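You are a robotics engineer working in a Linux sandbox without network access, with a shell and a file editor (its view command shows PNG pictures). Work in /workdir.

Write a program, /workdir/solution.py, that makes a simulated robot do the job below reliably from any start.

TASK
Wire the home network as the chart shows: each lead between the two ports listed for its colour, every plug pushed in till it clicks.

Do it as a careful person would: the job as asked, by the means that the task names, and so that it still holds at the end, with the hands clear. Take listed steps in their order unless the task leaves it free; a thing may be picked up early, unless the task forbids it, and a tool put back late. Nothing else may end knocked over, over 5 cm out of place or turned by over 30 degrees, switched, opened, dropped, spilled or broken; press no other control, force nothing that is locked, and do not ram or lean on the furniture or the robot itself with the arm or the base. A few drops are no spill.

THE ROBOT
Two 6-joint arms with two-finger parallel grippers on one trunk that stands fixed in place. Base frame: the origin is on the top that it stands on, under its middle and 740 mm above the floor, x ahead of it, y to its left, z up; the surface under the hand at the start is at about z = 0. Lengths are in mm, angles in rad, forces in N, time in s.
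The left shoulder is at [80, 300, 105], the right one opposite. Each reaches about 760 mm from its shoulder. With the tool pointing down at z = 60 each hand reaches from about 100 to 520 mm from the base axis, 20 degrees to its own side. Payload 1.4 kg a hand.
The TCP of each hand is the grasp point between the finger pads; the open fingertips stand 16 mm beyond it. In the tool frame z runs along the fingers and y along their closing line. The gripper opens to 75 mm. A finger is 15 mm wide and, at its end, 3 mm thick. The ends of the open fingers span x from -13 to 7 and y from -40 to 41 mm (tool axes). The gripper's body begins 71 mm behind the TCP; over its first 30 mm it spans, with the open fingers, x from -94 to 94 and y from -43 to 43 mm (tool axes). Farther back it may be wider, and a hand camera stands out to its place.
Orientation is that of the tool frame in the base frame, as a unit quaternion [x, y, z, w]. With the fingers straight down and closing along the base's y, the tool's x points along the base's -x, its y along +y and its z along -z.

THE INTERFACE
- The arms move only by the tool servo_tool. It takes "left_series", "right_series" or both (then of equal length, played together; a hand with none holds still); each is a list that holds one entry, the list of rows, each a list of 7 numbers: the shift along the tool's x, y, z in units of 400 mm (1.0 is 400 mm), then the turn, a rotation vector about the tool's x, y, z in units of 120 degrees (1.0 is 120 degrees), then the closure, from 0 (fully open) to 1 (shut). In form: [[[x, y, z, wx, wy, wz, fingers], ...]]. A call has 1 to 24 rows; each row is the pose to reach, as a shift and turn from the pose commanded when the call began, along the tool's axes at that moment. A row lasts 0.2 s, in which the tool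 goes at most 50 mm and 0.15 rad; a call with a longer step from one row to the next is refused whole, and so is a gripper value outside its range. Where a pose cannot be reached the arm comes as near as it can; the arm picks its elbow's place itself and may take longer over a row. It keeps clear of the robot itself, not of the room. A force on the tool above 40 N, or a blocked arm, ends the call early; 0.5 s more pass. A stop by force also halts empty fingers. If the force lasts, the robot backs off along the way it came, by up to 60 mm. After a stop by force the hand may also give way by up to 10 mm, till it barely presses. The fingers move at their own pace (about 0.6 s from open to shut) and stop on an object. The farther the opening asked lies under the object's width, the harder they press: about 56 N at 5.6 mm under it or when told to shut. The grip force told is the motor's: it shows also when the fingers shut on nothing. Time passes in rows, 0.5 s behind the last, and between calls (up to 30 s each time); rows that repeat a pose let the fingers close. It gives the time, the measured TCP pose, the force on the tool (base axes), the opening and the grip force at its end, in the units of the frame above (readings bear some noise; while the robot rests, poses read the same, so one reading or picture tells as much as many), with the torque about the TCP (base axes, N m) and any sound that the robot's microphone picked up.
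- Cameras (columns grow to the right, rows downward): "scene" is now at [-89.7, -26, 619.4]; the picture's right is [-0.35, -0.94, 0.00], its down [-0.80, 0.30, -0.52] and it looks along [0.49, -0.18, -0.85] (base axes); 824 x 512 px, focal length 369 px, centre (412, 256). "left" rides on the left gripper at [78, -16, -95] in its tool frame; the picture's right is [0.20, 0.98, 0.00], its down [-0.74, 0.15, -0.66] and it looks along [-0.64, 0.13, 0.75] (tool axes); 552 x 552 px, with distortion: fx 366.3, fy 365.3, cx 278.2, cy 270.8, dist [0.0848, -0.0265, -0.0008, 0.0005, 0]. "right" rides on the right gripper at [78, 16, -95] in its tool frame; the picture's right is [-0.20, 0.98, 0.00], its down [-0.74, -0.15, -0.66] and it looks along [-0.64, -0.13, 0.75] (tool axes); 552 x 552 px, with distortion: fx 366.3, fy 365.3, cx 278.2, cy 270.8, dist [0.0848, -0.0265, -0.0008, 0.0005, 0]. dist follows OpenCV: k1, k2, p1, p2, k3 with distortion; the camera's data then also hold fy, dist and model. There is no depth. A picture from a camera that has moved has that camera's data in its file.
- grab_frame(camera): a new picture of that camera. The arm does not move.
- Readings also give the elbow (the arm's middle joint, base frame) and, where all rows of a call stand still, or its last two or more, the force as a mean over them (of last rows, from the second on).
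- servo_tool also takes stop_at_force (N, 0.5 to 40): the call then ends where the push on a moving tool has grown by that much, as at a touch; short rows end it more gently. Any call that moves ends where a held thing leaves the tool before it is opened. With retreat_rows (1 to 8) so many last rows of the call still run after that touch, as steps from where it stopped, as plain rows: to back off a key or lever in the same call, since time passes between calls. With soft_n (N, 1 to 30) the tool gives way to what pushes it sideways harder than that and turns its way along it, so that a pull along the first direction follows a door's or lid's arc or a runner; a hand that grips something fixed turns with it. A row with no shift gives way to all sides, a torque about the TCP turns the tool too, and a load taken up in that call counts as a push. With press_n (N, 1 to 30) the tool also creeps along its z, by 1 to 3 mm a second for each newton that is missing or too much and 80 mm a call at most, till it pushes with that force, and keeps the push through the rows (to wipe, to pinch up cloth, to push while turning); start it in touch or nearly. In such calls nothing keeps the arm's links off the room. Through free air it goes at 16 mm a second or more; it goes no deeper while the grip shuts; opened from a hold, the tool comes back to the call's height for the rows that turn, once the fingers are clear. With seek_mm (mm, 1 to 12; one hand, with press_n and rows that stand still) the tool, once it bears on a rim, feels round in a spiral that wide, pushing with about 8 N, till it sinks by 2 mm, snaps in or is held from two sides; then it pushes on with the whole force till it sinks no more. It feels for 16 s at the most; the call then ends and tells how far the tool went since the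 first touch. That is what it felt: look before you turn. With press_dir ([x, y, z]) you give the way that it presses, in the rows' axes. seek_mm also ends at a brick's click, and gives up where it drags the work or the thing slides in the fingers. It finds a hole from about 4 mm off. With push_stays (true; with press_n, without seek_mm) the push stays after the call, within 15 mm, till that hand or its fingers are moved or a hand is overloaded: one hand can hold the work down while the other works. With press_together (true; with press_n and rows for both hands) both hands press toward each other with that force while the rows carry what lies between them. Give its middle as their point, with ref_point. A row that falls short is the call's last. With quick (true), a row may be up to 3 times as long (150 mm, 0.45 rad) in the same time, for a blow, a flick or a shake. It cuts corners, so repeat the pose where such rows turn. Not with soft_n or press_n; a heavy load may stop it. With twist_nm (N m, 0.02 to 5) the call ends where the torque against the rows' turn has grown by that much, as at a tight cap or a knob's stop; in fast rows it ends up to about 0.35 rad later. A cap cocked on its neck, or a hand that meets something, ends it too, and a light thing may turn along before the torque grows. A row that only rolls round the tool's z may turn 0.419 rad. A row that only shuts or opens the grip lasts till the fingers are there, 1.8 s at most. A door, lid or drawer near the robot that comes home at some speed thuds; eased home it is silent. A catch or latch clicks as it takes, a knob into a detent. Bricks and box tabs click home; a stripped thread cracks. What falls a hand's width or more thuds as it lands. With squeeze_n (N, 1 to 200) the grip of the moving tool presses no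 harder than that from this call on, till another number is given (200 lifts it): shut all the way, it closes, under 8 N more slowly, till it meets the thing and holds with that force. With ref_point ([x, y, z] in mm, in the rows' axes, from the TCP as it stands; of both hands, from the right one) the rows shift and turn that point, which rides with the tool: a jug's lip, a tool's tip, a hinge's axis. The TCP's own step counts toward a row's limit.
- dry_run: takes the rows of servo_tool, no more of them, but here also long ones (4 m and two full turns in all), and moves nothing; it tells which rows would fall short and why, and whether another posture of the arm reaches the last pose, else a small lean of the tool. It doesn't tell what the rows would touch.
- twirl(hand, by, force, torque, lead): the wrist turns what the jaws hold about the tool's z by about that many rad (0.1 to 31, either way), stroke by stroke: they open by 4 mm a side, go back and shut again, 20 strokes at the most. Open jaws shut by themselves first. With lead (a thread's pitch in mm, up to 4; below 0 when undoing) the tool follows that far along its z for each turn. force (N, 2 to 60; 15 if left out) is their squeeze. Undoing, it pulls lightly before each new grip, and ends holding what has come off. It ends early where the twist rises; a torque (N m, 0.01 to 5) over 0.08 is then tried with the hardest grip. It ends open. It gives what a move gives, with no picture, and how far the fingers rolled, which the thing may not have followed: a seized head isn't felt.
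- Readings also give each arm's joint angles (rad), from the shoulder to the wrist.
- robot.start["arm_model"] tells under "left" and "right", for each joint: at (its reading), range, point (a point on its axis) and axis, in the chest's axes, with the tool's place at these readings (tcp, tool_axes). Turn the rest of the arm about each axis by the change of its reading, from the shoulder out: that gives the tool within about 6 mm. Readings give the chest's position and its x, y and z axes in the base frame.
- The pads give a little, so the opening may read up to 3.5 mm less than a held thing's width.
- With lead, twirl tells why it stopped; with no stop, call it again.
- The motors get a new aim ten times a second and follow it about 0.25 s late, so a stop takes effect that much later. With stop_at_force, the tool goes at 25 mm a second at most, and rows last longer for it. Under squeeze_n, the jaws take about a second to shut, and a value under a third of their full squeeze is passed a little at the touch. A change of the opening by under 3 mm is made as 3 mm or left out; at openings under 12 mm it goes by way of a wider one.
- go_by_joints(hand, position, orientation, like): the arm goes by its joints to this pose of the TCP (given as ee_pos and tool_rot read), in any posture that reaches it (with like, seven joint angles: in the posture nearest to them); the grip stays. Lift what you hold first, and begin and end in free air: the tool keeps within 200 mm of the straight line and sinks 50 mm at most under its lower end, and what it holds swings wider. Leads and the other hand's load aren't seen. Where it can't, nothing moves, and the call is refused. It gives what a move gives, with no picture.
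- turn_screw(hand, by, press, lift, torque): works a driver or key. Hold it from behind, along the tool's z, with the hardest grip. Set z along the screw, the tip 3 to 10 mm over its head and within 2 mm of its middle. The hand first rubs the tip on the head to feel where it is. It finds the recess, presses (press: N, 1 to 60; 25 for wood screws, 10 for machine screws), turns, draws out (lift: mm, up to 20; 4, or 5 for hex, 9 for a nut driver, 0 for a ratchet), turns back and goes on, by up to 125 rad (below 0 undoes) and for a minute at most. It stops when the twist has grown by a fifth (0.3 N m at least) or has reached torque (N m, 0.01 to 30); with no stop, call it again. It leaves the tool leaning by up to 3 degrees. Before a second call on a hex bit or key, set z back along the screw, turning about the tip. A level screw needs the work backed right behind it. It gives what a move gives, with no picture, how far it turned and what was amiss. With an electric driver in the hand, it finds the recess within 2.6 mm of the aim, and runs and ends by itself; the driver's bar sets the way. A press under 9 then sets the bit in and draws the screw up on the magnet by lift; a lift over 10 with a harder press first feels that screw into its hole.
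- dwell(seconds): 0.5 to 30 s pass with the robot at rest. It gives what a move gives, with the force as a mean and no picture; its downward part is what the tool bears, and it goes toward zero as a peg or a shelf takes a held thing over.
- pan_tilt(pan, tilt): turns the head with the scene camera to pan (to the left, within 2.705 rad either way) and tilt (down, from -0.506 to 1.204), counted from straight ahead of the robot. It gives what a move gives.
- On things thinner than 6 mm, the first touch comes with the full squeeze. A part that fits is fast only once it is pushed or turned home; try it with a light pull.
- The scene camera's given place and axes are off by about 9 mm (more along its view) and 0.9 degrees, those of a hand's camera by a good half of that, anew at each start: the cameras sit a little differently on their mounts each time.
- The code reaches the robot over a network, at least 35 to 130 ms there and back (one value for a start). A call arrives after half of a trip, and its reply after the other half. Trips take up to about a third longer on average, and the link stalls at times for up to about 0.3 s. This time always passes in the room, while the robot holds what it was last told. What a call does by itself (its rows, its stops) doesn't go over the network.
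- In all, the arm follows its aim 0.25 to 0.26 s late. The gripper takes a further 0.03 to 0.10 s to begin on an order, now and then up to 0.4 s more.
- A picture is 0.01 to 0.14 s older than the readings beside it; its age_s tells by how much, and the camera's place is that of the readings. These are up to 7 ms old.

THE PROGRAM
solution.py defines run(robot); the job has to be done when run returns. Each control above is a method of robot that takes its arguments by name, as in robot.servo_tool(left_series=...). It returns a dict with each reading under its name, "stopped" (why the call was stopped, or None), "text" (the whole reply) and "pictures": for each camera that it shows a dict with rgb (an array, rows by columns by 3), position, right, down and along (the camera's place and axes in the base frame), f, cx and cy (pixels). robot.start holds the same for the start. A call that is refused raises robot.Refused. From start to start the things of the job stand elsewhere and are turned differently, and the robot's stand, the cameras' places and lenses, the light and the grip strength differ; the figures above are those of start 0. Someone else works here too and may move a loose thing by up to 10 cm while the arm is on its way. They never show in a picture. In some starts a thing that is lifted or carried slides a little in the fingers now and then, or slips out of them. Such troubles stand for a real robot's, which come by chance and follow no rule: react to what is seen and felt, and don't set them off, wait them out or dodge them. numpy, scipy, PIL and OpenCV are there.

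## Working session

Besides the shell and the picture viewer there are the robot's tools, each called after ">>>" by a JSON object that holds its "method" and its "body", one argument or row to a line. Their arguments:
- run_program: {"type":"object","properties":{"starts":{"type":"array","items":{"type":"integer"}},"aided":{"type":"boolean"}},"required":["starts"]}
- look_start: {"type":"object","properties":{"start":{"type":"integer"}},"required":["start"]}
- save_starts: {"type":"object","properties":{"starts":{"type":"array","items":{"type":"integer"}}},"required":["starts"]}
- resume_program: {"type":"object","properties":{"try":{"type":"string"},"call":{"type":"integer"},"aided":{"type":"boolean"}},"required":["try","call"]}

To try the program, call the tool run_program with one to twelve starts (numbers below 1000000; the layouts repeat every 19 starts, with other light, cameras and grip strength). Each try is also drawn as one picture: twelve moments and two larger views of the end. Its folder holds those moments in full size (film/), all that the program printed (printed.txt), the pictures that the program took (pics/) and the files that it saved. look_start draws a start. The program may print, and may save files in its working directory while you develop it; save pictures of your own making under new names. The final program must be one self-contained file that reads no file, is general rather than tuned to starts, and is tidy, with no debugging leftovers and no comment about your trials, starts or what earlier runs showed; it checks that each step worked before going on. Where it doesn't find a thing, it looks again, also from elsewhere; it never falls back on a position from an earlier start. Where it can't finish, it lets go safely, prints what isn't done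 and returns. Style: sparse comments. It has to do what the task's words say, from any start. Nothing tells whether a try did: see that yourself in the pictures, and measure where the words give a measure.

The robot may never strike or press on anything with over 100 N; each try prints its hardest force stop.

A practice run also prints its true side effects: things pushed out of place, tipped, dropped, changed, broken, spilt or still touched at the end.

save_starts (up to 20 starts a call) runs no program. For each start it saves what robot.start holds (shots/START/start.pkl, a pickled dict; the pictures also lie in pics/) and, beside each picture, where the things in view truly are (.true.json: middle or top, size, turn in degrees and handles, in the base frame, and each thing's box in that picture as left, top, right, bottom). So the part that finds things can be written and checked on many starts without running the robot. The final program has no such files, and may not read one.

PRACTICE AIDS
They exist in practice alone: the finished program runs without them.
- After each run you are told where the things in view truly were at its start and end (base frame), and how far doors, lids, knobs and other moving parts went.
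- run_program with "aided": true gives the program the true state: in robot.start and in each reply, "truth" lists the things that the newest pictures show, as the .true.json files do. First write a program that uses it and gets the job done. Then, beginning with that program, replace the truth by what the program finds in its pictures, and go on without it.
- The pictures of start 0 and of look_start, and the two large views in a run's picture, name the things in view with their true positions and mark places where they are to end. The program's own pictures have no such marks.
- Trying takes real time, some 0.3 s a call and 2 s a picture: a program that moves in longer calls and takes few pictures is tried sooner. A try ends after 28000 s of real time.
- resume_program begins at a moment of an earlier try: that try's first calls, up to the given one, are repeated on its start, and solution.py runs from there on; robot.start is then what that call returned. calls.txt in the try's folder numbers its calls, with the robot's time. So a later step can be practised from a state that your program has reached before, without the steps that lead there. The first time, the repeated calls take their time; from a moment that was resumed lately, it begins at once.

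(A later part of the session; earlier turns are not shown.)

```bash
cd /workdir && wc -l src/* && cat src/a_geom.py src/f_arm.py
```

```text
  148 src/a_geom.py
  203 src/b_edges.py
   56 src/c_fingers.py
  259 src/d_plugs.py
   39 src/e_kin.py
  193 src/f_arm.py
  278 src/g_hand.py
  300 src/h_task.py
 1476 total
"""Wires the home network: nine leads, each between the two ports that the chart lists.

Lengths are in mm. Poses are 4x4 matrices. The row frame stands on the table under the middle
of the switch's face: x into the devices, y to the left, z up. A plug's frame is at the tip of
its nose: x the way it points, z toward its latch.
"""
import cv2
import numpy as np
from scipy.ndimage import gaussian_filter1d
from scipy.spatial.transform import Rotation

CHART = {
    "red": ("modem LAN", "firewall WAN"),
    "yellow": ("firewall LAN", "switch 1"),
    "green": ("switch 3", "panel B"),
    "orange": ("switch 4", "panel A"),
    "blue": ("switch 5", "panel D"),
    "pink": ("switch 6", "panel E"),
    "purple": ("switch 7", "panel C"),
    "teal": ("switch 8", "server LAN"),
    "black": ("server USB", "backup USB"),
}

# The equipment: each port's y, and each device's left and right y, height and colour.
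PORTS = {
    "modem LAN": 289.8, "firewall WAN": 215.4, "firewall LAN": 179.1,
    **{f"switch {i + 1}": 109.2 - 31.2 * i for i in range(8)},
    **{f"panel {c}": -173.0 - 31.2 * i for i, c in enumerate("ABCDE")},
    "server LAN": -360.8, "server USB": -397.1, "backup USB": -467.8,
}
DEVICES = {
    "modem": (322.8, 256.0, 54.4, (215, 215, 215)),
    "firewall": (245.9, 147.9, 54.4, (190, 35, 35)),
    "switch": (137.7, -138.0, 54.3, (30, 70, 160)),
    "panel": (-148.3, -322.6, 54.3, (30, 30, 32)),
    "server": (-332.9, -425.0, 83.2, (115, 120, 128)),
    "backup": (-435.6, -499.0, 54.1, (200, 200, 205)),
}
PORT_Z = 27.5
PORT_FRAME = (18.7, 16.8)
PORT_HOLE = {False: (13.0, 9.0), True: (13.1, 5.5)}

DEG = np.pi / 180


def unit(v):
    v = np.asarray(v, float)
    return v / np.maximum(np.linalg.norm(v, axis=-1, keepdims=True), 1e-12)


def pose(rot=None, pos=(0, 0, 0)):
    T = np.eye(4)
    if rot is not None:
        T[:3, :3] = rot
    T[:3, 3] = pos
    return T


def shift(x=0.0, y=0.0, z=0.0):
    return pose(None, (x, y, z))


def twist(v):
    """The pose of a six-vector: shift, then rotation vector."""
    return pose(cv2.Rodrigues(np.asarray(v[3:6], float))[0], v[:3])


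def untwist(T):
    return np.r_[T[:3, 3], Rotation.from_matrix(T[:3, :3]).as_rotvec()]


def turn(yaw=0.0, pitch=0.0, roll=0.0):
    return pose(Rotation.from_euler("ZYX", [yaw, pitch, roll]).as_matrix())


def angles(T):
    return Rotation.from_matrix(T[:3, :3]).as_euler("ZYX")


def inv(T):
    return pose(T[:3, :3].T, -T[:3, :3].T @ T[:3, 3])


def carry(T, points):
    return np.asarray(points, float) @ T[:3, :3].T + T[:3, 3]


def wrap(a):
    return (a + np.pi) % (2 * np.pi) - np.pi


def sample(image, uv):
    flat = np.asarray(uv, np.float32).reshape(-1, uv.shape[-2], 2)
    out = cv2.remap(image, flat, None, cv2.INTER_LINEAR, borderMode=cv2.BORDER_REPLICATE)
    return out.reshape(uv.shape[:-1] + image.shape[2:])


class View:
    """A picture, turned upright, with its lens and the camera's pose in the frame in use."""

    def __init__(self, picture):
        self.rgb = np.asarray(picture["rgb"])
        self.size = np.array(self.rgb.shape[1::-1])
        self.focal = np.array([picture["f"], picture.get("fy", picture["f"])], float)
        self.centre = np.array([picture["cx"], picture["cy"]], float)
        self.dist = np.array(picture.get("dist", np.zeros(5)), float)
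        axes = np.array([picture["right"], picture["down"], picture["along"]], float).T
        self.on_hand = "dist" in picture
        if self.on_hand:
            self.rgb = self.rgb[::-1, ::-1]
            self.centre = self.size - 1 - self.centre
            self.dist = self.dist * [1, 1, -1, -1, 1]
            axes = axes * [-1, -1, 1]
        self.rgb = np.ascontiguousarray(self.rgb, np.float32)
        self.told = pose(Rotation.from_matrix(axes).as_matrix(), picture["position"])
        self.T = self.told
        self.hidden = np.zeros(self.rgb.shape[:2], np.uint8)

    def pixels(self, X):
        depth = np.maximum(X[..., 2], 1.0)
        x, y = X[..., 0] / depth, X[..., 1] / depth
        k1, k2, p1, p2, k3 = self.dist
        r2 = np.minimum(x * x + y * y, 1.6)
        gain = 1 + r2 * (k1 + r2 * (k2 + r2 * k3))
        u = x * gain + 2 * p1 * x * y + p2 * (r2 + 2 * x * x)
        v = y * gain + 2 * p2 * x * y + p1 * (r2 + 2 * y * y)
        return np.stack([u, v], -1) * self.focal + self.centre

    def project(self, points):
        return self.pixels(carry(inv(self.T), points))

    def on_plane(self, uv, z):
        K = np.array([[self.focal[0], 0, self.centre[0]], [0, self.focal[1], self.centre[1]], [0, 0, 1]])
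        xy = cv2.undistortPoints(np.asarray(uv, float).reshape(-1, 1, 2), K, self.dist)[:, 0]
        rays = np.c_[xy, np.ones(len(xy))] @ self.T[:3, :3].T
        return self.T[:3, 3] + rays * ((z - self.T[2, 3]) / np.minimum(rays[:, 2], -1e-3))[:, None]

    def shows(self, uv, margin=3):
        inside = ((uv > margin) & (uv < self.size - 1 - margin)).all(-1)
        at = np.clip(np.round(uv), 0, self.size - 1).astype(int)
        return inside & (self.hidden[at[..., 1], at[..., 0]] == 0)

    def hide(self, X):
        """Marks what lies behind the hull of these points, given in the camera's frame."""
        if X[:, 2].min() > 10:
            hull = cv2.convexHull(np.round(np.clip(self.pixels(X), -4000, 4000)).astype(np.int32))
            cv2.fillConvexPoly(self.hidden, hull, 1)
            cv2.polylines(self.hidden, [hull], True, 1, 2)


# ---------------------------------------------------------------- an arm

# How far friction and weight hold each joint off its aim, and the joints' springs (N mm a rad).
LAG = np.array([6.5, 17, 16, 15, 15, 14]) * 1e-3
SAG = np.array([0, 2.5, 2.5, 0, 0, 0]) * 1e-3
SHAKE = LAG * [1, 1, -1, -1, 1, 1]
STIFFNESS = np.array([80, 80, 80, 11, 11, 11]) * 1e3
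OPEN = 75.0
NEAREST = 175.0
DOWN = pose(np.diag([-1.0, 1.0, -1.0]))
# Spreads of the base's place, the joints' zeros, the tool's place and a part that changes from pose to pose.
DOUBT = np.r_[14, 8, 3, 0.005, 0.005, 0.025, [0.035] * 6, [1.0] * 3, [0.008] * 3, [1.3] * 3, [0.005] * 3]
PLAY = np.r_[[0.7] * 3, [0.003] * 3]
STRAIN = np.r_[[2.0] * 3, [0.008] * 3]


def hand_pose(position, yaw=0.0, tilt=0.0):
    """The tool with its fingers leaning forward by tilt."""
    return shift(*position) @ turn(yaw, -tilt) @ DOWN


def play(plans, **options):
    """Sends each arm's joint aims as rows, together, in as many calls as they need. False if a call was stopped."""
    plans = {arm: np.array([arm.aim] + arm.spaced(aims)) for arm, aims in plans.items()}
    count = max(len(aims) for aims in plans.values()) - 1
    for arm, aims in plans.items():
        at = np.linspace(0, len(aims) - 1, count + 1)[1:]
        plans[arm] = np.array([np.interp(at, np.arange(len(aims)), joint) for joint in aims.T]).T
    for first in range(0, count, 24):
        parts = {arm: aims[first:first + 24] for arm, aims in plans.items()}
        series = {arm.side + "_series": [arm.rows(part)] for arm, part in parts.items()}
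        reply = next(iter(plans)).robot.servo_tool(**series, **options)
        for arm, part in parts.items():
            arm.note(reply)
            arm.heard += str(reply.get("heard") or "")
            arm.aim = arm.q.copy() if reply["stopped"] else part[-1]
            arm.stopped |= bool(reply["stopped"])
        if reply["stopped"]:
            return False
    return True


class Arm:
    """Moves the fingers to poses in the row frame, and learns from the ports where they truly are."""

    def __init__(self, robot, side, base, plugged):
        self.robot, self.side, self.base, self.plugged = robot, side, base, plugged
        self.chain = Chain(robot.start["arm_model"][side], np.array(robot.start["chest position"]))
        self.foot = carry(base, self.chain.points[0])[:2]
        self.note(robot.start)
        self.aim = self.q.copy()
        self.opening, self.heard, self.stopped = OPEN, "", False
        self.held, self.colour = None, None
        self.told_mount = inv(self.chain.forward(self.q)[0]) @ View(robot.start["pictures"][side]).told
        self.mount = self.told_mount
        self.error, self.doubt = np.zeros(24), np.diag(DOUBT ** 2)
        self.sighted_at = self.tool()

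    def note(self, reply):
        self.reply = reply
        self.width = reply[self.side + "_width"]
        q = np.array(reply[self.side + "_joint angles"])[JOINTS]
        T, J = self.chain.forward(q)
        miss = np.array(reply[self.side + "_ee_pos"]) - T[:3, 3]
        self.q = q + J[:3].T @ np.linalg.solve(J[:3] @ J[:3].T + 1e4 * np.eye(3), miss)

    def tool(self, q=None, error=None):
        q, e = self.q if q is None else q, self.error if error is None else error
        return twist(e[:6]) @ self.base @ self.chain.forward(q + e[6:12])[0] @ twist(e[12:18] + e[18:])

    def joints(self, tool, near=None):
        """The readings at which the fingers are at this pose, and how far they fall short."""
        e = self.error
        T = inv(twist(e[:6]) @ self.base) @ tool @ inv(twist(e[12:18] + e[18:]))
        return self.chain.inverse(T, self.q if near is None else near, e[6:12])

    def reaches(self, tool):
        q, short = self.joints(tool, self.chain.at)
        room = np.minimum(q - self.chain.limits[:, 0], self.chain.limits[:, 1] - q).min()
        return short < 0.5 and room > 0.04 and np.linalg.norm(tool[:2, 3] - self.foot) > NEAREST

    def rows(self, aims):
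        origin, closure = inv(self.chain.forward(self.aim)[0]), float(np.clip(1 - self.opening / OPEN, 0, 1))
        units = [400] * 3 + [120 * DEG] * 3
        return [[*map(float, untwist(origin @ self.chain.forward(q)[0]) / units), closure] for q in aims]

    def play(self, aims, **options):
        return play({self: aims}, **options)

    def path(self, *legs):
        """Joint aims for straight legs, each a pose and its mm a row, leading each joint by what its friction takes.

        Gives the aims, and the angles that the joints should then have.
        """
        here, q = self.tool(), self.q
        lead = np.clip(self.aim - q + SAG, -LAG, LAG)
        aims, run = [], np.zeros(6)
        for target, pace in legs:
            way, spin = target[:3, 3] - here[:3, 3], untwist(inv(here) @ target)[3:]
            count = int(max(np.linalg.norm(way) / pace, np.linalg.norm(spin) / min(0.09, pace / 200))) + 1
            for k in np.arange(1, count + 1) / count:
                step = self.joints(shift(*k * way) @ here @ twist(np.r_[0, 0, 0, k * spin]), q)[0]
                run = np.where(run * (step - q) < 0, 0, run) + step - q
                lead = np.where(np.abs(run) > 0.002, np.sign(run) * LAG, lead)
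                aims.append(np.clip(step + lead - SAG, *self.chain.limits.T))
                q = step
            here = target
        return aims, q

    def move(self, *targets, pace=30.0, rest=2, settle=False):
        """Goes through these poses. To settle, a fading shake lets the joints slip to the middle of their friction's band."""
        aims, q = self.path(*[(target, pace) for target in targets])
        if settle:
            aims += [q - SAG + SHAKE * a * (-1) ** k for k, a in enumerate(np.linspace(1.9, 0.7, 8))] + [q - SAG]
        else:
            aims += aims[-1:] * rest
        return self.play(aims)

    def regain(self):
        """After a stop the robot's aim is not known. In free air, it is where the joints settle."""
        self.stopped = False
        self.play([self.aim + SHAKE * a * (-1) ** k for k, a in enumerate(np.linspace(2.2, 0.6, 12))] + [self.aim] * 2)
        self.aim = self.q - SAG

    def bearing(self, q, wrench):
        """How far the aims lie off the angles q for the held plug to press with this force and torque at its nose."""
        T, J = self.chain.forward(q + self.error[6:12])
        nose = T[:3, :3] @ self.held[:3]
        force, torque = nose[:, :3] @ wrench[:3], nose[:, :3] @ wrench[3:]
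        return J.T @ np.r_[force, np.cross(nose[:, 3], force) + torque] / STIFFNESS

    def spaced(self, aims):
        """The aims with more between them where a row would be too long."""
        out, last = [], self.aim
        for q in aims:
            d = untwist(inv(self.chain.forward(last)[0]) @ self.chain.forward(q)[0])
            count = int(max(np.linalg.norm(d[:3]) / 45, np.linalg.norm(d[3:]) / 0.135)) + 1
            out += [last + (q - last) * (k + 1) / count for k in range(count)]
            last = q
        return out

    def grip(self, opening, rows=3, **options):
        self.opening = opening
        return self.play([self.aim] * rows, **options)

    def picture(self):
        reply = self.robot.grab_frame(camera=self.side)
        self.heard += str(reply.get("heard") or "")
        view = View(reply["pictures"][self.side])
        view.T = self.tool() @ self.mount
        hide_fingers(view, self.mount, self.width)
        balance(view)
        return view

    def look(self, learn=True):
        """A picture from the hand, placed by the ports where they show."""
        view = self.picture()
        for port, colour in self.plugged.items():
            hide_plug(view, colour, seat(port, shape_of(colour).nose[0]))
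        clear = view.hidden.copy()
        if self.held is not None:
            hide_plug(view, self.colour, self.tool() @ self.held)
        view.placed = self.sight(view, learn)
        view.hidden = clear
        return view

    def expect(self):
        """How the errors show in the tool's pose, and the spread of that pose."""
        here = self.tool()
        keep = np.r_[np.ones(18), [np.exp(-np.linalg.norm(here[:3, 3] - self.sighted_at[:3, 3]) / 120)] * 6]
        self.error = self.error * keep
        self.doubt = self.doubt * np.outer(keep, keep) + np.diag((1 - keep ** 2) * DOUBT ** 2)
        self.sighted_at = here = self.tool()
        H = np.array([untwist(inv(here) @ self.tool(error=self.error + 1e-5 * e)) / 1e-5 for e in np.eye(24)]).T
        return H, H @ self.doubt @ H.T + np.diag(PLAY ** 2)

    def sight(self, view, learn=True, start=None):
        """Sets the view's pose by the ports that it shows, and learns from that unless the arm is strained."""
        H, spread = self.expect()
        view.T = self.tool() @ self.mount
        loose = spread if learn else spread + np.diag(STRAIN ** 2)
        T, info, ports, cases = fit_row(view, view.T if start is None else start, view.T, loose, inv(self.mount),
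                                        [4, 3, 2, 1.5], 13 if start is None else 4)
        if ports.sum() < max(8, 0.45 * len(ports)) or ports.sum() + cases.sum() < 24:
            return False
        if learn:
            gain = self.doubt @ H.T @ np.linalg.inv(spread)
            self.error = self.error + gain @ untwist(inv(self.tool()) @ T @ inv(self.mount))
            self.doubt = self.doubt - gain @ (spread - np.linalg.inv(info)) @ gain.T
        view.T = T
        return True
```

```bash
cd /workdir && cat src/g_hand.py
```

```text
# ---------------------------------------------------------------- what a hand does with a plug

TILT = 30 * DEG
CRUISE = 78.0
CORD = 5.5
# Holds, each the fingers' tilt and the hand's turn against the plug. The firm ones can push it home.
FIRM = [(TILT, a * DEG) for a in (0, 22, -22)]
LIGHT = [(8 * DEG, a * DEG) for a in (0, 25, -25, 180)]


class Mishap(Exception):
    """A step that did not work."""


class Cramped(Mishap):
    """The plug cannot be taken as it lies."""


def raised(T, z):
    return shift(0, 0, max(z - T[2, 3], 0)) @ T


def heading(plug):
    return np.arctan2(plug[1, 0], plug[0, 0])


def lying(colour, x, y, yaw=0.0):
    return shift(x, y, shape_of(colour).rest) @ turn(yaw)


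def grasp_pose(colour, plug, hold=FIRM[0], along=0.0, aside=0.0):
    """The tool with its pads so far ahead of the rear of the plug's body, and down to its underside."""
    shape = shape_of(colour)
    pads = shift(*carry(plug, (shape.back + 7.5 + along, 0, 0))) @ turn(heading(plug) + hold[1])
    tilt = hold[0] + np.clip(plug[2, 0], -0.12, 0.07)
    return pads @ hand_pose((-5, aside, -shape.rest), 0, tilt) @ shift(-5, 0, -16)


def finger_room(view, colour, plug):
    """The distance to the nearest thing, on a half-millimetre grid round the plug from (-100, -40) on."""
    shape = shape_of(colour)
    x, y = np.meshgrid(np.arange(-100, 20, 0.5), np.arange(-40, 40.1, 0.5), indexing="ij")
    points = carry(shift(*plug[:3, 3]) @ turn(heading(plug)), np.dstack([x, y, 0 * x + 3 - shape.rest]))
    half = np.where(x > shape.back, shape.body[1] / 2, np.where(x > -shape.length, 4.2, CORD / 2))
    own = (np.abs(y) < half) & (x < 0)
    hidden = view.hidden.copy()
    for box in (shape.nose_box, shape.body_box):
        view.hide(carry(inv(view.T) @ plug, corners(box + [[-0.5], [0.5]])))
    bright, white, black = (np.uint8(clutter(view, points, colours)) for colours in (HUES, ["white"], ["black"]))
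    view.hidden = hidden
    # What is dark right beside a lead is its shadow.
    black &= 1 - cv2.dilate(bright | white | own, disc(11))
    taken = cv2.medianBlur(bright, 3) | cv2.morphologyEx(white | black, cv2.MORPH_OPEN, disc(2))
    return 0.5 * cv2.distanceTransform(np.uint8(~(own | (taken > 0) | (points[..., 0] > -3))), cv2.DIST_L2, 3)


def finger_places(view, colour, plug, hold, anywhere):
    """Where along the plug the fingers have room, their offset to its left, their opening and that room."""
    shape, room = shape_of(colour), finger_room(view, colour, plug)
    places = [(d, 0.1 * abs(d)) for d in (0, -2, 2, 4, 6)]
    if anywhere:
        places += [(d, 1.0) for d in (9, 12, 15)] + [(d, 1.5) for d in (-26, -31, -36, -41)]
    span, across = np.meshgrid(np.arange(-11, 5.5) if hold in FIRM else np.arange(-7, 7.5), np.arange(-28, 28.1, 0.5))
    options = []
    for along, cost in places:
        spots = carry(shift(shape.back + 7.5 + along) @ turn(hold[1]), np.dstack([span, across, 0 * span]))
        free = sample(room, 2 * (spots[..., 1::-1] + (40, 100))).min(1) - 1.7
        merit = np.minimum(free, 5.5) - 0.12 * (np.abs(across[:, 0]) - (7 if along > -10 else 3))
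        left, right = (np.where(side * across[:, 0] > 0, merit, -np.inf).argmax() for side in (1, -1))
        aside, opening = (across[left, 0] + across[right, 0]) / 2, across[left, 0] - across[right, 0] - 3.2
        options.append((min(merit[left], merit[right]) - cost, along, aside, opening, min(free[left], free[right])))
    return max(options)[1:]


class Hand(Arm):
    def go(self, *targets, **how):
        """A move through free air."""
        self.move(*targets, **how)
        self.check()
        if np.abs((self.aim - self.q) / LAG).max() > 5:
            self.regain()

    def check(self):
        if self.held is not None and self.width < 2:
            self.held = None
            self.regain()
            raise Mishap("the plug slipped out")
        if self.stopped:
            self.regain()
            raise Mishap("the arm was stopped")

    def travel(self, target, height=CRUISE, **how):
        self.go(raised(self.tool(), height), raised(target, height), target, **how)

    def within_reach(self, x, y, z, yaw=0.0, tilt=14 * DEG):
        """The nearest pose to this one that the arm can take."""
        x = min(x, -45)
        for dx, dy in sorted(np.mgrid[-80:81:20, -100:101:20].reshape(2, -1).T.tolist(), key=np.linalg.norm):
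            tool = hand_pose((x + dx, y + dy, z), yaw, tilt)
            if x + dx <= -45 and self.reaches(tool):
                return tool
        raise Mishap("out of reach")

    def withdraw(self):
        """Goes to its own side, out of the other hand's way."""
        x, y, _ = carry(self.base, (300, 345 if self.side == "left" else -345, 0))
        if np.linalg.norm(self.tool()[:3, 3] - (x, y, 150)) > 30:
            self.go(raised(self.tool(), CRUISE), hand_pose((x, y, 150), 0, 12 * DEG), pace=40, rest=0)

    def calibrate(self, poses):
        """Finds the camera's place on the hand and the arm's errors. Gives the pictures."""
        shots = []
        for x, y, z, yaw, tilt in poses:
            self.go(self.within_reach(x, y, z, yaw * DEG, tilt * DEG), pace=40, rest=3)
            shots.append((self.picture(), self.q))
        brightest = View(self.robot.start["pictures"][self.side])
        brightest.rgb = np.max([brightest.rgb] + [view.rgb for view, _ in shots], 0)
        self.mount = fit_mount(brightest, self.width, self.told_mount)[0]
        for k, (view, self.q) in enumerate(shots):
            hide_fingers(view, self.mount, self.width)
            start, guess = None, self.tool() @ self.mount
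            if k < 2:
                at = shift(*guess[:3, 3])
                start = find_row(view, [at @ turn(a * DEG, 0, b * DEG) @ shift(dx) @ inv(at) @ guess
                                        for a in (-4, 0, 4) for b in (-3, 0, 3) for dx in (-15, 0, 15)], (40, 30), 6)[0]
            view.placed = self.sight(view, True, start)
            balance(view)
        return [view for view, _ in shots]

    def close_look(self, learn=True, both=False):
        view = self.look(learn)
        hide_fingers(view, self.mount, self.width, both)
        view.tool = view.T @ inv(self.mount)
        return view

    def pick(self, colour, plug, hold, anywhere=False):
        """Takes a plug up by the rear of its body or, if that will do, anywhere along it."""
        shape = shape_of(colour)
        self.opening = 32
        self.travel(shift(0, 0, 32) @ grasp_pose(colour, plug, hold), settle=True)
        view = self.close_look(both=True)
        plug, _, good = fit_plug(view, colour, plug, plug, LYING, (6,) + FINE, 18)
        if good.sum() < max(16, 0.4 * len(good)):
            raise Mishap("the plug is not there")
        along, aside, self.opening, room = finger_places(view, colour, plug, hold, anywhere)
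        if room < (-0.3 if anywhere else 0.5):
            raise Cramped("no room for the fingers")
        plug = self.tool() @ inv(view.tool) @ plug
        grasp = grasp_pose(colour, plug, hold, along, aside)
        if room < 3.5 or abs((inv(grasp) @ self.tool())[1, 3]) > 3:
            self.go(shift(0, 0, 22) @ grasp, pace=8, settle=True)
        self.move(shift(0, 0, 18) @ grasp, shift(0, 0, -0.5) @ grasp, pace=6)
        guess = inv(self.tool()) @ plug
        on_body = along > -10
        if on_body:
            view = self.close_look(learn=False, both=True)
            guess = view.tool @ guess
            guess = inv(view.tool) @ fit_plug(view, colour, guess, guess, (2, 2, 2, 0.03, 0.02, 0.04), (6,) + FINE, 10)[0]
        self.grip(0, 5)
        if not (shape.body[2] - 2.5 < self.width < shape.body[1] + 0.5 if on_body else 2.5 < self.width < 8.5):
            self.let_go()
            raise Mishap("the grip missed")
        # The jaws centre the plug and square it to themselves.
        pivot = shift(shape.back + 7.5 + along)
        guess = guess @ pivot
        axis, across = unit(guess[:3, 0] * (1, 0, 1)), np.array([0, np.sign(guess[1, 1]), 0])
        guess = pose(np.array([axis, across, np.cross(axis, across)]).T, guess[:3, 3] * (1, 0, 1))
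        self.held, self.colour = guess @ inv(pivot), colour
        if on_body:
            self.refit(self.close_look(learn=False))
        self.go(shift(0, 0, 30) @ self.tool(), pace=12, rest=0)

    def holding(self, plug):
        """The tool's pose for the held plug to be here."""
        return plug @ inv(self.held)

    def bring(self, *places, pace=22):
        """Carries the held plug through these poses, leaving out those on the way that are out of reach."""
        tools = [self.holding(plug) for plug in places]
        self.go(*[tool for tool in tools[:-1] if self.reaches(tool)], tools[-1], pace=pace, rest=0)

    def let_go(self, opening=26):
        self.held = None
        self.grip(opening, 3)
        self.move(raised(shift(0, 0, 25) @ self.tool(), CRUISE), pace=15, rest=0)
        if self.stopped:
            self.regain()

    def lay(self, plug):
        self.go(self.holding(shift(0, 0, 14) @ plug), self.holding(plug), pace=10)
        self.let_go(self.width + 10)

    def refit(self, view):
        """Finds the plug between the fingers anew, also where it has slid."""
        guess = view.tool @ self.held
        plug, _, good = fit_plug(view, self.colour, guess, guess, (0.6, 0.3, 0.6, 0.01, 0.02, 0.012), FINE)
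        if good.mean() < 0.55:
            slid, _, better = fit_plug(view, self.colour, guess, guess, (3, 0.3, 3, 0.01, 0.1, 0.012), (6,) + FINE, 16)
            if better.sum() > 1.25 * good.sum() and better.mean() > 0.55:
                plug, good = slid, better
        self.held = inv(view.tool) @ plug
        return good.mean()

    def offset(self, port, learn=False):
        """Where the held plug's nose is seen to be, from the port's mouth."""
        view = self.close_look(learn)
        if learn:
            self.refit(view)
        return (inv(seat(port, 0)) @ view.tool @ self.held)[:3, 3]

    def rock(self, port, force, depth, cycles=3):
        """Pushes the held plug on, rocking it from side to side, as hard as the wrist can at the most."""
        q = self.joints(self.holding(seat(port, depth)))[0]
        push, twisting = self.bearing(q, np.eye(6)[0]), self.bearing(q, 1100 * np.eye(6)[5])
        force = min(force, ((0.45 - np.abs(twisting)) / np.abs(push)).min())
        return self.play([q - SAG + force * push + way * twisting for way in (1, 1, -1, -1) * cycles + (0,)])

    def ease(self, port, depth):
        q = self.joints(self.holding(seat(port, depth)))[0]
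        self.play([q - SAG + self.bearing(q, 2 * np.eye(6)[0]) + SHAKE * a for a in (1.5, -1.2, 0.9, 0)])

    def enter(self, port):
        """Sets the held plug's nose into the port."""
        self.go(self.holding(shift(0, 0, 25) @ seat(port, -18)), self.holding(seat(port, -10)), pace=15)
        self.offset(port, learn=True)
        lean, last = np.zeros(2), np.full(2, np.inf)
        for dither in [(0, 0), (0, 0), (0, 1.5), (0, -1.5), (1.5, 0), (-1.5, 0), (0, 3), (0, -3)]:
            back, ahead = (self.holding(seat(port, depth) @ shift(0, *lean + dither)) for depth in (-7, 3.5))
            aims, q = self.path((back, 4), (ahead, 2.5))
            self.play(aims + [aims[-1] + self.bearing(q, np.array([f, 0, 0, 0, 0, 0])) for f in (0, 1.5, 3.5, 3.5)])
            self.check()
            seen = self.offset(port)
            depth, miss = seen[0], seen[1:]
            if depth > 1.2 or np.linalg.norm(miss) < 1.5 or np.linalg.norm(miss - last) < 0.4:
                self.rock(port, 12, 5, 2)
                deeper = self.offset(port)[0]
                if self.heard or deeper > max(depth + 1.5, 2) or deeper > 4:
                    return
            lean, last = np.clip(lean - 0.8 * (miss - dither), -5, 5), miss
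        self.move(self.holding(seat(port, -15)), pace=6, rest=0)
        raise Mishap("the plug missed its port")

    def press(self, port, forces):
        """Pushes the plug on till it clicks."""
        home = shape_of(self.colour).nose[0]
        for force in forces:
            if self.heard or not self.rock(port, force, home - 2):
                break
        self.ease(port, home if self.heard else home - 4)

    def regrip(self, port, tilt):
        """Takes the half-seated plug anew with the hand lower behind it, which gives a harder push."""
        plug = seat(port, shape_of(self.colour).nose[0] - 4)
        grasp = grasp_pose(self.colour, plug, (tilt, 0.0), -1)
        self.held = None
        self.grip(self.width + 11)
        self.go(shift(0, 0, 16) @ grasp, pace=10, settle=True)
        self.look()
        self.go(grasp, pace=5)
        self.grip(0, 5)
        self.held = inv(self.close_look(learn=False).tool) @ plug
        self.check()

    def plug_in(self, port):
        self.heard = ""
        self.enter(port)
        self.press(port, (18, 26, 26))
        for tilt in (44, 48):
            if not self.heard:
                self.regrip(port, tilt * DEG)
                self.press(port, (24, 29, 33, 33))
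        clicked = bool(self.heard)
        self.let_go(self.width + 11)
        self.plugged[port] = self.colour
        if not clicked:
            raise Mishap("no click")
```

```bash
cd /workdir && cat src/h_task.py; cat dev/har.py; cat dev/build.sh; cat solution.py
```

```text
# ---------------------------------------------------------------- the job

LEFT, RIGHT = 0, 1
# The leads in their order, each with the end that goes first and how many of its ends are in after that step.
STEPS = [("purple", LEFT, 2), ("pink", LEFT, 2), ("teal", LEFT, 1), ("black", RIGHT, 2), ("teal", LEFT, 2),
         ("blue", RIGHT, 2), ("orange", RIGHT, 2), ("yellow", RIGHT, 2), ("red", LEFT, 2), ("green", RIGHT, 2)]
FIRST_LOOKS = {
    "left": [(-110, 250, 90, 0, 10), (-150, 140, 110, -10, 0), (-120, 30, 90, 5, 20), (-60, 180, 70, 12, 28)],
    "right": [(-110, -260, 90, 0, 10), (-150, -130, 110, 10, 0), (-150, -400, 110, -5, 0), (-60, -330, 70, -12, 28)],
}
TABLE = (-330, 0, -520, 380)
CARRY = 85.0
SURE = 0.5


def cord_length(colour):
    return 270.0 if colour in ("red", "yellow", "black") else 350.0


def leg_length(colour):
    """From a nose to the bend in the middle of the lead."""
    return cord_length(colour) / 2 + 25


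def off_bow(colour, points):
    """How far these points lie outside the bow that the lead makes once it is plugged in."""
    left, right = (PORTS[port] for port in CHART[colour])
    half = (left - right) / 2
    depth = 37 + cord_length(colour) / 2 - 0.42 * half - 0.0012 * half ** 2
    radius = min(half, depth - 45)
    past = np.stack([-points[..., 0] - depth, np.abs(points[..., 1] - (left + right) / 2) - half], -1) + radius
    return np.linalg.norm(np.maximum(past, 0), axis=-1) + np.minimum(past.max(-1), 0) - radius


class Sighting:
    def __init__(self, score, plug, fresh=False):
        self.score, self.plug, self.fresh = score, plug, fresh
        self.middle = middle_of(plug)


class Job:
    def __init__(self, robot):
        self.robot, self.plugged, self.loose = robot, {}, {colour: [] for colour in CHART}
        self.staged = set()
        robot.pan_tilt(pan=0.0, tilt=0.95)
        view = View(robot.grab_frame(camera="scene")["pictures"]["scene"])
        guesses = [turn(a * DEG) @ shift(-x, -60) @ view.told for a in (-4, -2, 0, 2, 4) for x in range(370, 551, 20)]
        self.head = find_row(view, guesses, (160, 15), 12)[0]
        rough = self.head @ inv(view.told)
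        self.base = shift(rough[0, 3] + rough[2, 3], rough[1, 3]) @ turn(angles(rough)[0])
        self.hands = [Hand(robot, side, self.base, self.plugged) for side in ("left", "right")]
        for hand in self.hands:
            for view in hand.calibrate(FIRST_LOOKS[hand.side]):
                self.note_plugs(view)
            hand.withdraw()

    def open_ports(self, colour):
        return [port for port in CHART[colour] if port not in self.plugged]

    def bows(self):
        return [colour for colour in CHART if not self.open_ports(colour)]

    def likely(self, colour):
        return [seen for seen in self.loose[colour] if seen.score > 0.22][:len(self.open_ports(colour))]

    def use(self, hand):
        for other in self.hands:
            if other is not hand:
                other.withdraw()
        return hand

    def hands_for(self, y):
        return self.hands if y > self.base[1, 3] else self.hands[::-1]

    def note_plugs(self, view):
        """Brings the places of the loose plugs up to date."""
        x, y, _ = view.T[:3, 3]
        area = (max(x + 15, TABLE[0]), x + 270, max(y - 170, TABLE[2]), min(y + 170, TABLE[3])) if view.on_hand else TABLE
        for colour in CHART:
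            if not self.open_ports(colour) or colour == "black" and not view.on_hand:
                continue
            found = [Sighting(score, plug, view.on_hand) for score, plug in find_plugs(view, colour, area)]
            for old in self.loose[colour]:
                spots = carry(old.plug, [(0, 0, 0), (-20, -8, 0), (-20, 8, 0), (-45, 0, 0)])
                same = [new for new in found if np.linalg.norm(new.middle - old.middle) < 12]
                if view.shows(view.project(spots)).all() and not same:
                    old.score *= 0.6 if not view.on_hand else 0.3 if np.hypot(*spots[0, :2] - (x, y)) < 240 else 0.9
                if not same or old.score > same[0].score and (old.fresh or not view.on_hand):
                    found = [new for new in found if new not in same] + [old]
            self.loose[colour] = sorted((seen for seen in found if seen.score > 0.12), key=lambda seen: -seen.score)[:4]

    def overview(self):
        for hand in self.hands:
            hand.withdraw()
        self.scene = View(self.robot.grab_frame(camera="scene")["pictures"]["scene"])
        self.scene.T = self.head
        balance(self.scene)
        for port, colour in self.plugged.items():
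            hide_plug(self.scene, colour, seat(port, shape_of(colour).nose[0]))
        self.note_plugs(self.scene)

    def look_at(self, x, y, z=90):
        hand = self.use(self.hands_for(y)[0])
        hand.opening = 70
        hand.travel(hand.within_reach(x - 35, y, z), pace=40, rest=3)
        view = hand.look()
        self.note_plugs(view)
        return view

    def places_to_look(self, colour):
        def unsure():
            return [seen.middle[:2] for seen in self.loose[colour] if not (seen.fresh and seen.score > SURE)][:2]

        middles = [seen.middle[:2] for seen in self.likely(colour)]
        if middles:
            yield np.mean(middles, 0)
        yield from unsure()
        self.overview()
        yield from [(x - 20, y, 110) for x, y in unsure()]
        near = np.mean(middles, 0)[1] if middles else PORTS[self.open_ports(colour)[0]]
        for place in sorted([(x, y, 130) for x in (-90, -220) for y in range(-440, 321, 150)],
                            key=lambda place: abs(place[1] - near))[:4]:
            yield place
        yield from unsure()

    def locate(self, colour):
        """The loose plugs of a lead, freshly seen, from left to right."""
        count = len(self.open_ports(colour))
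        for seen in self.loose[colour]:
            seen.score, seen.fresh = min(seen.score, 0.45), False
        for place in self.places_to_look(colour):
            try:
                self.look_at(*place)
            except Mishap:
                continue
            if sum(seen.fresh and seen.score > SURE for seen in self.loose[colour]) >= count:
                break
        plugs = [seen.plug for seen in self.likely(colour) if seen.fresh]
        if not plugs:
            raise Mishap("no plug in sight")
        across = np.mean([T[:3, 1] for T in plugs], 0) + (0, 0.5, 0)
        return sorted(plugs, key=lambda T: -middle_of(T) @ across)

    def expect(self, colour, *plugs):
        """Notes where the loose plugs of a lead should now be."""
        self.loose[colour] = [Sighting(0.45, plug) for plug in plugs if plug is not None]

    def spots(self, colour, wanted, ahead, beside):
        """Places to lay a plug, the best first: near the wanted one, and clear of other leads and their bows."""
        x, y = np.meshgrid(np.arange(-340, 30, 2.0), np.arange(-560, 421, 2.0), indexing="ij")
        grid = np.dstack([x, y, 0 * x + 3])
        taken = np.float32(clutter(self.scene, grid, [c for c in HUES if c != colour]) | (x > -6))
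        for other in CHART:
            if other != colour:
                for seen in self.likely(other):
                    taken += 2 * (np.linalg.norm(grid - seen.middle, axis=-1) < 16)
                if other in ahead or other in self.bows():
                    taken += 5 * (off_bow(other, grid) < 14)
        around = np.moveaxis(np.mgrid[-80:81:2, -80:81:2, 0:1][..., 0], 0, -1) @ turn(heading(wanted))[:3, :3]
        footprint = (np.abs(around[..., 0] + 22) < 25) & (np.abs(around[..., 1] - beside / 2) < 16 + abs(beside) / 2)
        cost = cv2.filter2D(taken, -1, np.float32(footprint)) * 2 + np.hypot(0.5 * (x - wanted[0, 3]), y - wanted[1, 3])
        for port in set(CHART[colour]) & set(self.plugged):
            cost += 20 * np.maximum(np.hypot(x - 12, y - PORTS[port]) - (cord_length(colour) - 50), 0)
        cost[(x < -270) | (x > -20) | (y < -490) | (y > 340) | (x % 4 != 0) | (y % 8 != 0)] = np.inf
        return [lying(colour, x.flat[k], y.flat[k], heading(wanted)) for k in np.argsort(cost, axis=None)[:900]]

    def move_plug(self, colour, plug, mate, wanted, ahead=(), port=None, beside=0.0):
        """Lays a plug somewhere else. With beside, its mate is to follow and lie so far to its left."""
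        self.overview()
        ways = [(hand, hold) for hold in FIRM + LIGHT for hand in self.hands_for(plug[1, 3])
                if hand.reaches(grasp_pose(colour, plug, hold))]
        takers = [hand for hand in self.hands if port is None or hand.reaches(grasp_pose(colour, seat(port, 13)))]
        for target in self.spots(colour, wanted, ahead, beside) if ways else []:
            if not any(hand.reaches(grasp_pose(colour, target, along=-8)) for hand in takers):
                continue
            for hand, hold in ways:
                if hand.reaches(grasp_pose(colour, target, (hold[0], np.pi * (hold[1] == np.pi)))):
                    self.use(hand).pick(colour, plug, hold, anywhere=True)
                    self.expect(colour, target, target @ shift(0, beside) if beside else mate)
                    route = [raised(plug, CARRY)]
                    if beside:
                        route += [raised(shift(*plug[:3, 3]), CARRY + 20)] + [shift(-d, 0, 60) @ target for d in (20, 35)]
                    hand.bring(*route, shift(0, 0, 55) @ target)
                    hand.lay(target)
                    return
        raise Mishap("no place to lay the plug")

    def in_the_way(self, colour, other):
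        return [seen.plug for seen in self.likely(colour) if off_bow(other, seen.middle) < 14]

    def clear(self, step):
        """Moves the plugs of later leads out from where this lead will lie."""
        colour = STEPS[step][0]
        tries = dict.fromkeys(CHART, 0)
        self.overview()
        while True:
            waiting = [other for other in CHART if other != colour and tries[other] < 4 and self.in_the_way(other, colour)]
            if not waiting:
                return
            other = min(waiting, key=tries.get)
            tries[other] += 1
            later = [name for name, _, ends in STEPS[step:] if ends == 2] + [other]
            try:
                plugs = self.locate(other)
                blocking = [T for T in plugs if any(T is block for block in self.in_the_way(other, colour))]
                if blocking:
                    # The plug on the side that the noses point to moves away from its mate.
                    plug = blocking[(tries[other] + (heading(blocking[0]) > 0)) % len(blocking)]
                    self.park(other, plug, next((T for T in plugs if T is not plug), None), later[:later.index(other)])
                    self.locate(other)
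            except Mishap:
                self.free_hands()

    def park(self, colour, plug, mate, ahead):
        if mate is None:
            return self.move_plug(colour, plug, mate, plug, ahead)
        side = np.sign(middle_of(mate)[1] - middle_of(plug)[1])
        if any(off_bow(other, middle_of(mate)) < 14 for other in ahead):
            return self.move_plug(colour, plug, mate, shift(*plug[:3, 3]), ahead, beside=40 * side)
        self.move_plug(colour, plug, mate, shift(*mate[:3, 3]) @ shift(0, -44 * side), ahead)

    def free_hands(self):
        for hand in self.hands:
            if hand.held is not None:
                here = hand.tool() @ hand.held
                target = lying(hand.colour, min(here[0, 3], -60), here[1, 3], heading(here))
                self.loose[hand.colour].append(Sighting(0.45, target))
                hand.lay(target)

    def landing(self, colour, port, mate):
        """Where the mate comes to lie as the other plug goes to this port, and whether that is safe."""
        side, leg = 1 - 2 * (port == CHART[colour][LEFT]), leg_length(colour)
        bend = np.array([13 - leg, PORTS[port] + 20 * side, mate[2, 3]])
        way = middle_of(mate) - bend
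        far = np.linalg.norm(way) + 22
        plug = shift(*bend) @ turn(np.arctan2(way[1], way[0])) @ shift(np.clip(far, leg, leg + 60))
        gap = min((off_bow(other, middle_of(plug)) for other in self.bows()), default=np.inf)
        return plug, gap > 10 + 2 * max(leg - 30 - far, 0) and side * way[1] > 40

    def plug_end(self, colour, first, failures):
        """Plugs in one end of a lead, or lays a plug where that can be done."""
        plugs, ports = self.locate(colour), self.open_ports(colour)
        end = (first + failures // 4) % len(ports)
        plug, port = plugs[min(end, len(plugs) - 1)], ports[end]
        mate = next((T for T in plugs if T is not plug), None)
        side = 1 if port == CHART[colour][LEFT] else -1
        landing = None
        if mate is not None:
            landing, safe = self.landing(colour, port, mate)
            if not safe and colour not in self.staged:
                spot = np.array([min(mate[0, 3], -165) - 35, PORTS[port] - side * (leg_length(colour) + 45)])
                way = spot - carry(mate, (-leg_length(colour), 0, 0))[:2]
                self.move_plug(colour, mate, plug, lying(colour, *spot, np.arctan2(way[1], way[0])))
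                self.staged.add(colour)
                return
        ways = [(hand, hold) for hold in FIRM for hand in self.hands_for((plug[1, 3] + 2 * PORTS[port]) / 3)
                if hand.reaches(grasp_pose(colour, plug, hold)) and hand.reaches(grasp_pose(colour, seat(port, 15)))]
        if ways and failures % 4 != 2:
            hand, hold = ways[0]
            try:
                self.use(hand).pick(colour, plug, hold)
                self.expect(colour, landing)
                route = [raised(plug, CARRY)]
                if mate is not None and abs(mate[1, 3] - plug[1, 3]) < 100:
                    route.append(shift(min(plug[0, 3], -30), plug[1, 3] + np.clip(PORTS[port] - plug[1, 3], -120, 120), CARRY))
                hand.bring(*route, shift(-30, PORTS[port], 72))
                return hand.plug_in(port)
            except Cramped:
                pass
        if len(ports) == 1:
            wanted = lying(colour, -45, PORTS[port] + 15 * side, 35 * DEG * side)
        else:
            wanted = lying(colour, plug[0, 3], plug[1, 3] + 25 * side)
        self.move_plug(colour, plug, mate, wanted, port=port)

    def wire(self, colour, first, ends):
        failures = 0
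        for _ in range(10):
            if 2 - len(self.open_ports(colour)) >= ends:
                return
            try:
                self.plug_end(colour, first, failures)
                failures += failures % 4 == 2
            except Mishap:
                failures += 1
                self.free_hands()

    def run(self):
        for step, (colour, first, ends) in enumerate(STEPS):
            if ends == 2:
                self.clear(step)
            self.wire(colour, first, ends)
        for hand in self.hands:
            hand.withdraw()


def run(robot):
    Job(robot).run()
"""dev harness: logs calls of the skills."""
import sys,functools,pickle
sys.path.insert(0,'/workdir/dev')
import sol
from sol import *
from trace_ import Proxy,Handover
R=[None];OUT=[None];depth=[0]
def f6(T): return np.r_[T[:3,3],angles(T)/DEG]
def short(a):
    if isinstance(a,np.ndarray):
        if a.shape==(4,4): return '<'+' '.join('%.1f'%v for v in f6(a)[:3])+' | '+' '.join('%.0f'%v for v in f6(a)[3:])+'>'
        if a.dtype==bool: return f'{a.sum()}/{len(a)}'
        if a.size<10: return '['+' '.join('%.2f'%v for v in a.ravel())+']'
        return '.'
    if isinstance(a,(list,tuple)): return '('+','.join(short(x) for x in a[:6])+')'
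    if isinstance(a,dict): return '{'+','.join(f'{short(k)}:{short(v)}' for k,v in a.items())+'}'
    if isinstance(a,Arm): return a.side[0].upper()
    if isinstance(a,(float,np.floating)): return '%.2f'%a
    if isinstance(a,(str,int,bool,np.bool_,np.integer)) or a is None: return str(a)
    return '.'
_t=[0]
def CLOCK(t):
    _t[0]=(t or {}).get('clock',_t[0]);return _t[0]
def say(*a):
    r=R[0];t=getattr(r,'last',None) if 'last' in r.__dict__ else None
    print('%4d %4.0f'%(r.n-1,CLOCK(t)),' '*depth[0],*a,file=OUT[0],flush=True)
def watch(owner,name,enter=True,after=None,args=True):
    f=getattr(owner,name)
    @functools.wraps(f)
    def g(*a,**k):
        s=name+(' '+' '.join(short(x) for x in a if short(x)!='.') if args else '')
        if enter: say(s)
        depth[0]+=1
        try: r=f(*a,**k)
        except Mishap as e:
            depth[0]-=1;say(name,'MISHAP',e);raise
        depth[0]-=1
        x=after(r,*a,**k) if after else ''
        if x is not None and (not enter or r is not None or x): say((name if enter else s),'->',short(r),x)
        return r
    setattr(owner,name,g)
def fit_note(r,view,colour,*a,**k):
    R[0].put(('plug',getattr(view,'k',0),dict(T=view.T,P=r[0],colour=colour)));return ''
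def after_play(r,plans,**o):
    for a in plans:
        t=a.reply['text']
        if not r: return 'STOP '+str(a.reply['stopped'])[:150]
        if 'short' in t: return 'SHORT '+t[max(0,t.find('short')-80):][:200].replace('\n',' ')
        if a.reply.get('heard') and a.reply['heard']!='snap': return 'heard '+str(a.reply['heard'])
def after_look(v,arm,learn=True):
    R[0].put(('note',v.k,dict(T=v.T,mount=arm.mount,width=arm.width,side=arm.side,placed=v.placed,held=arm.held,tool=arm.tool())))
    return None if v.placed else 'NOT PLACED'
def after_picture(v,arm): v.k=R[0].n-1
def start(robot,**k):
    R[0]=robot=Proxy(robot,**k);OUT[0]=open('trace.txt','w')
    watch(sol,'play',False,after_play,False);watch(sol,'fit_plug',False,fit_note,False);watch(sol,'finger_places',False,None,False)
    watch(Arm,'look',False,after_look);watch(Arm,'picture',False,after_picture);watch(Arm,'regain')
    watch(Arm,'grip',False,lambda r,a,*x,**k:'w %.1f'%a.width if x[0]==0 else None)
    held=lambda r,a,*x,**k:'held '+short(turn(0,-TILT)@DOWN@shift(-5,0,-16)@a.held) if a.held is not None else ''
    watch(Hand,'pick');watch(Hand,'refit',False,held)
    for n in('lay','plug_in','regrip'): watch(Hand,n)
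    watch(Hand,'rock',False,lambda r,a,*x,**k:str(np.round((a.aim-a.q)[3]*1000))+' '+a.heard)
    watch(Hand,'offset',False)
    for n in('locate','move_plug','clear','plug_end'): watch(Job,n)
    def seen(r,job): robot.put(('note','scene',dict(T=job.head,k=robot.n-1,base=job.base)));return 'k=%d'%(robot.n-2)
    watch(Job,'overview',False,seen);watch(Job,'landing',False)
    for n in EXTRA: watch(*n)
    return robot
EXTRA=[]
def main(robot,**k):
    robot=start(robot,**k);job=None
    try:
        job=Job(robot);job.run();job.overview()
    finally:
        if job: print('plugged',len(job.plugged),'mishaps',sum('MISHAP' in l and (' plug_end' in l or ' move_plug' in l) for l in open('trace.txt')),'no click',sum('plug_in MISHAP no click' in l for l in open('trace.txt')))
cd /workdir; cat src/*.py > dev/sol.py
import sys
sys.path.insert(0,'/workdir/dev')
import har
def run(robot): har.main(robot)
```

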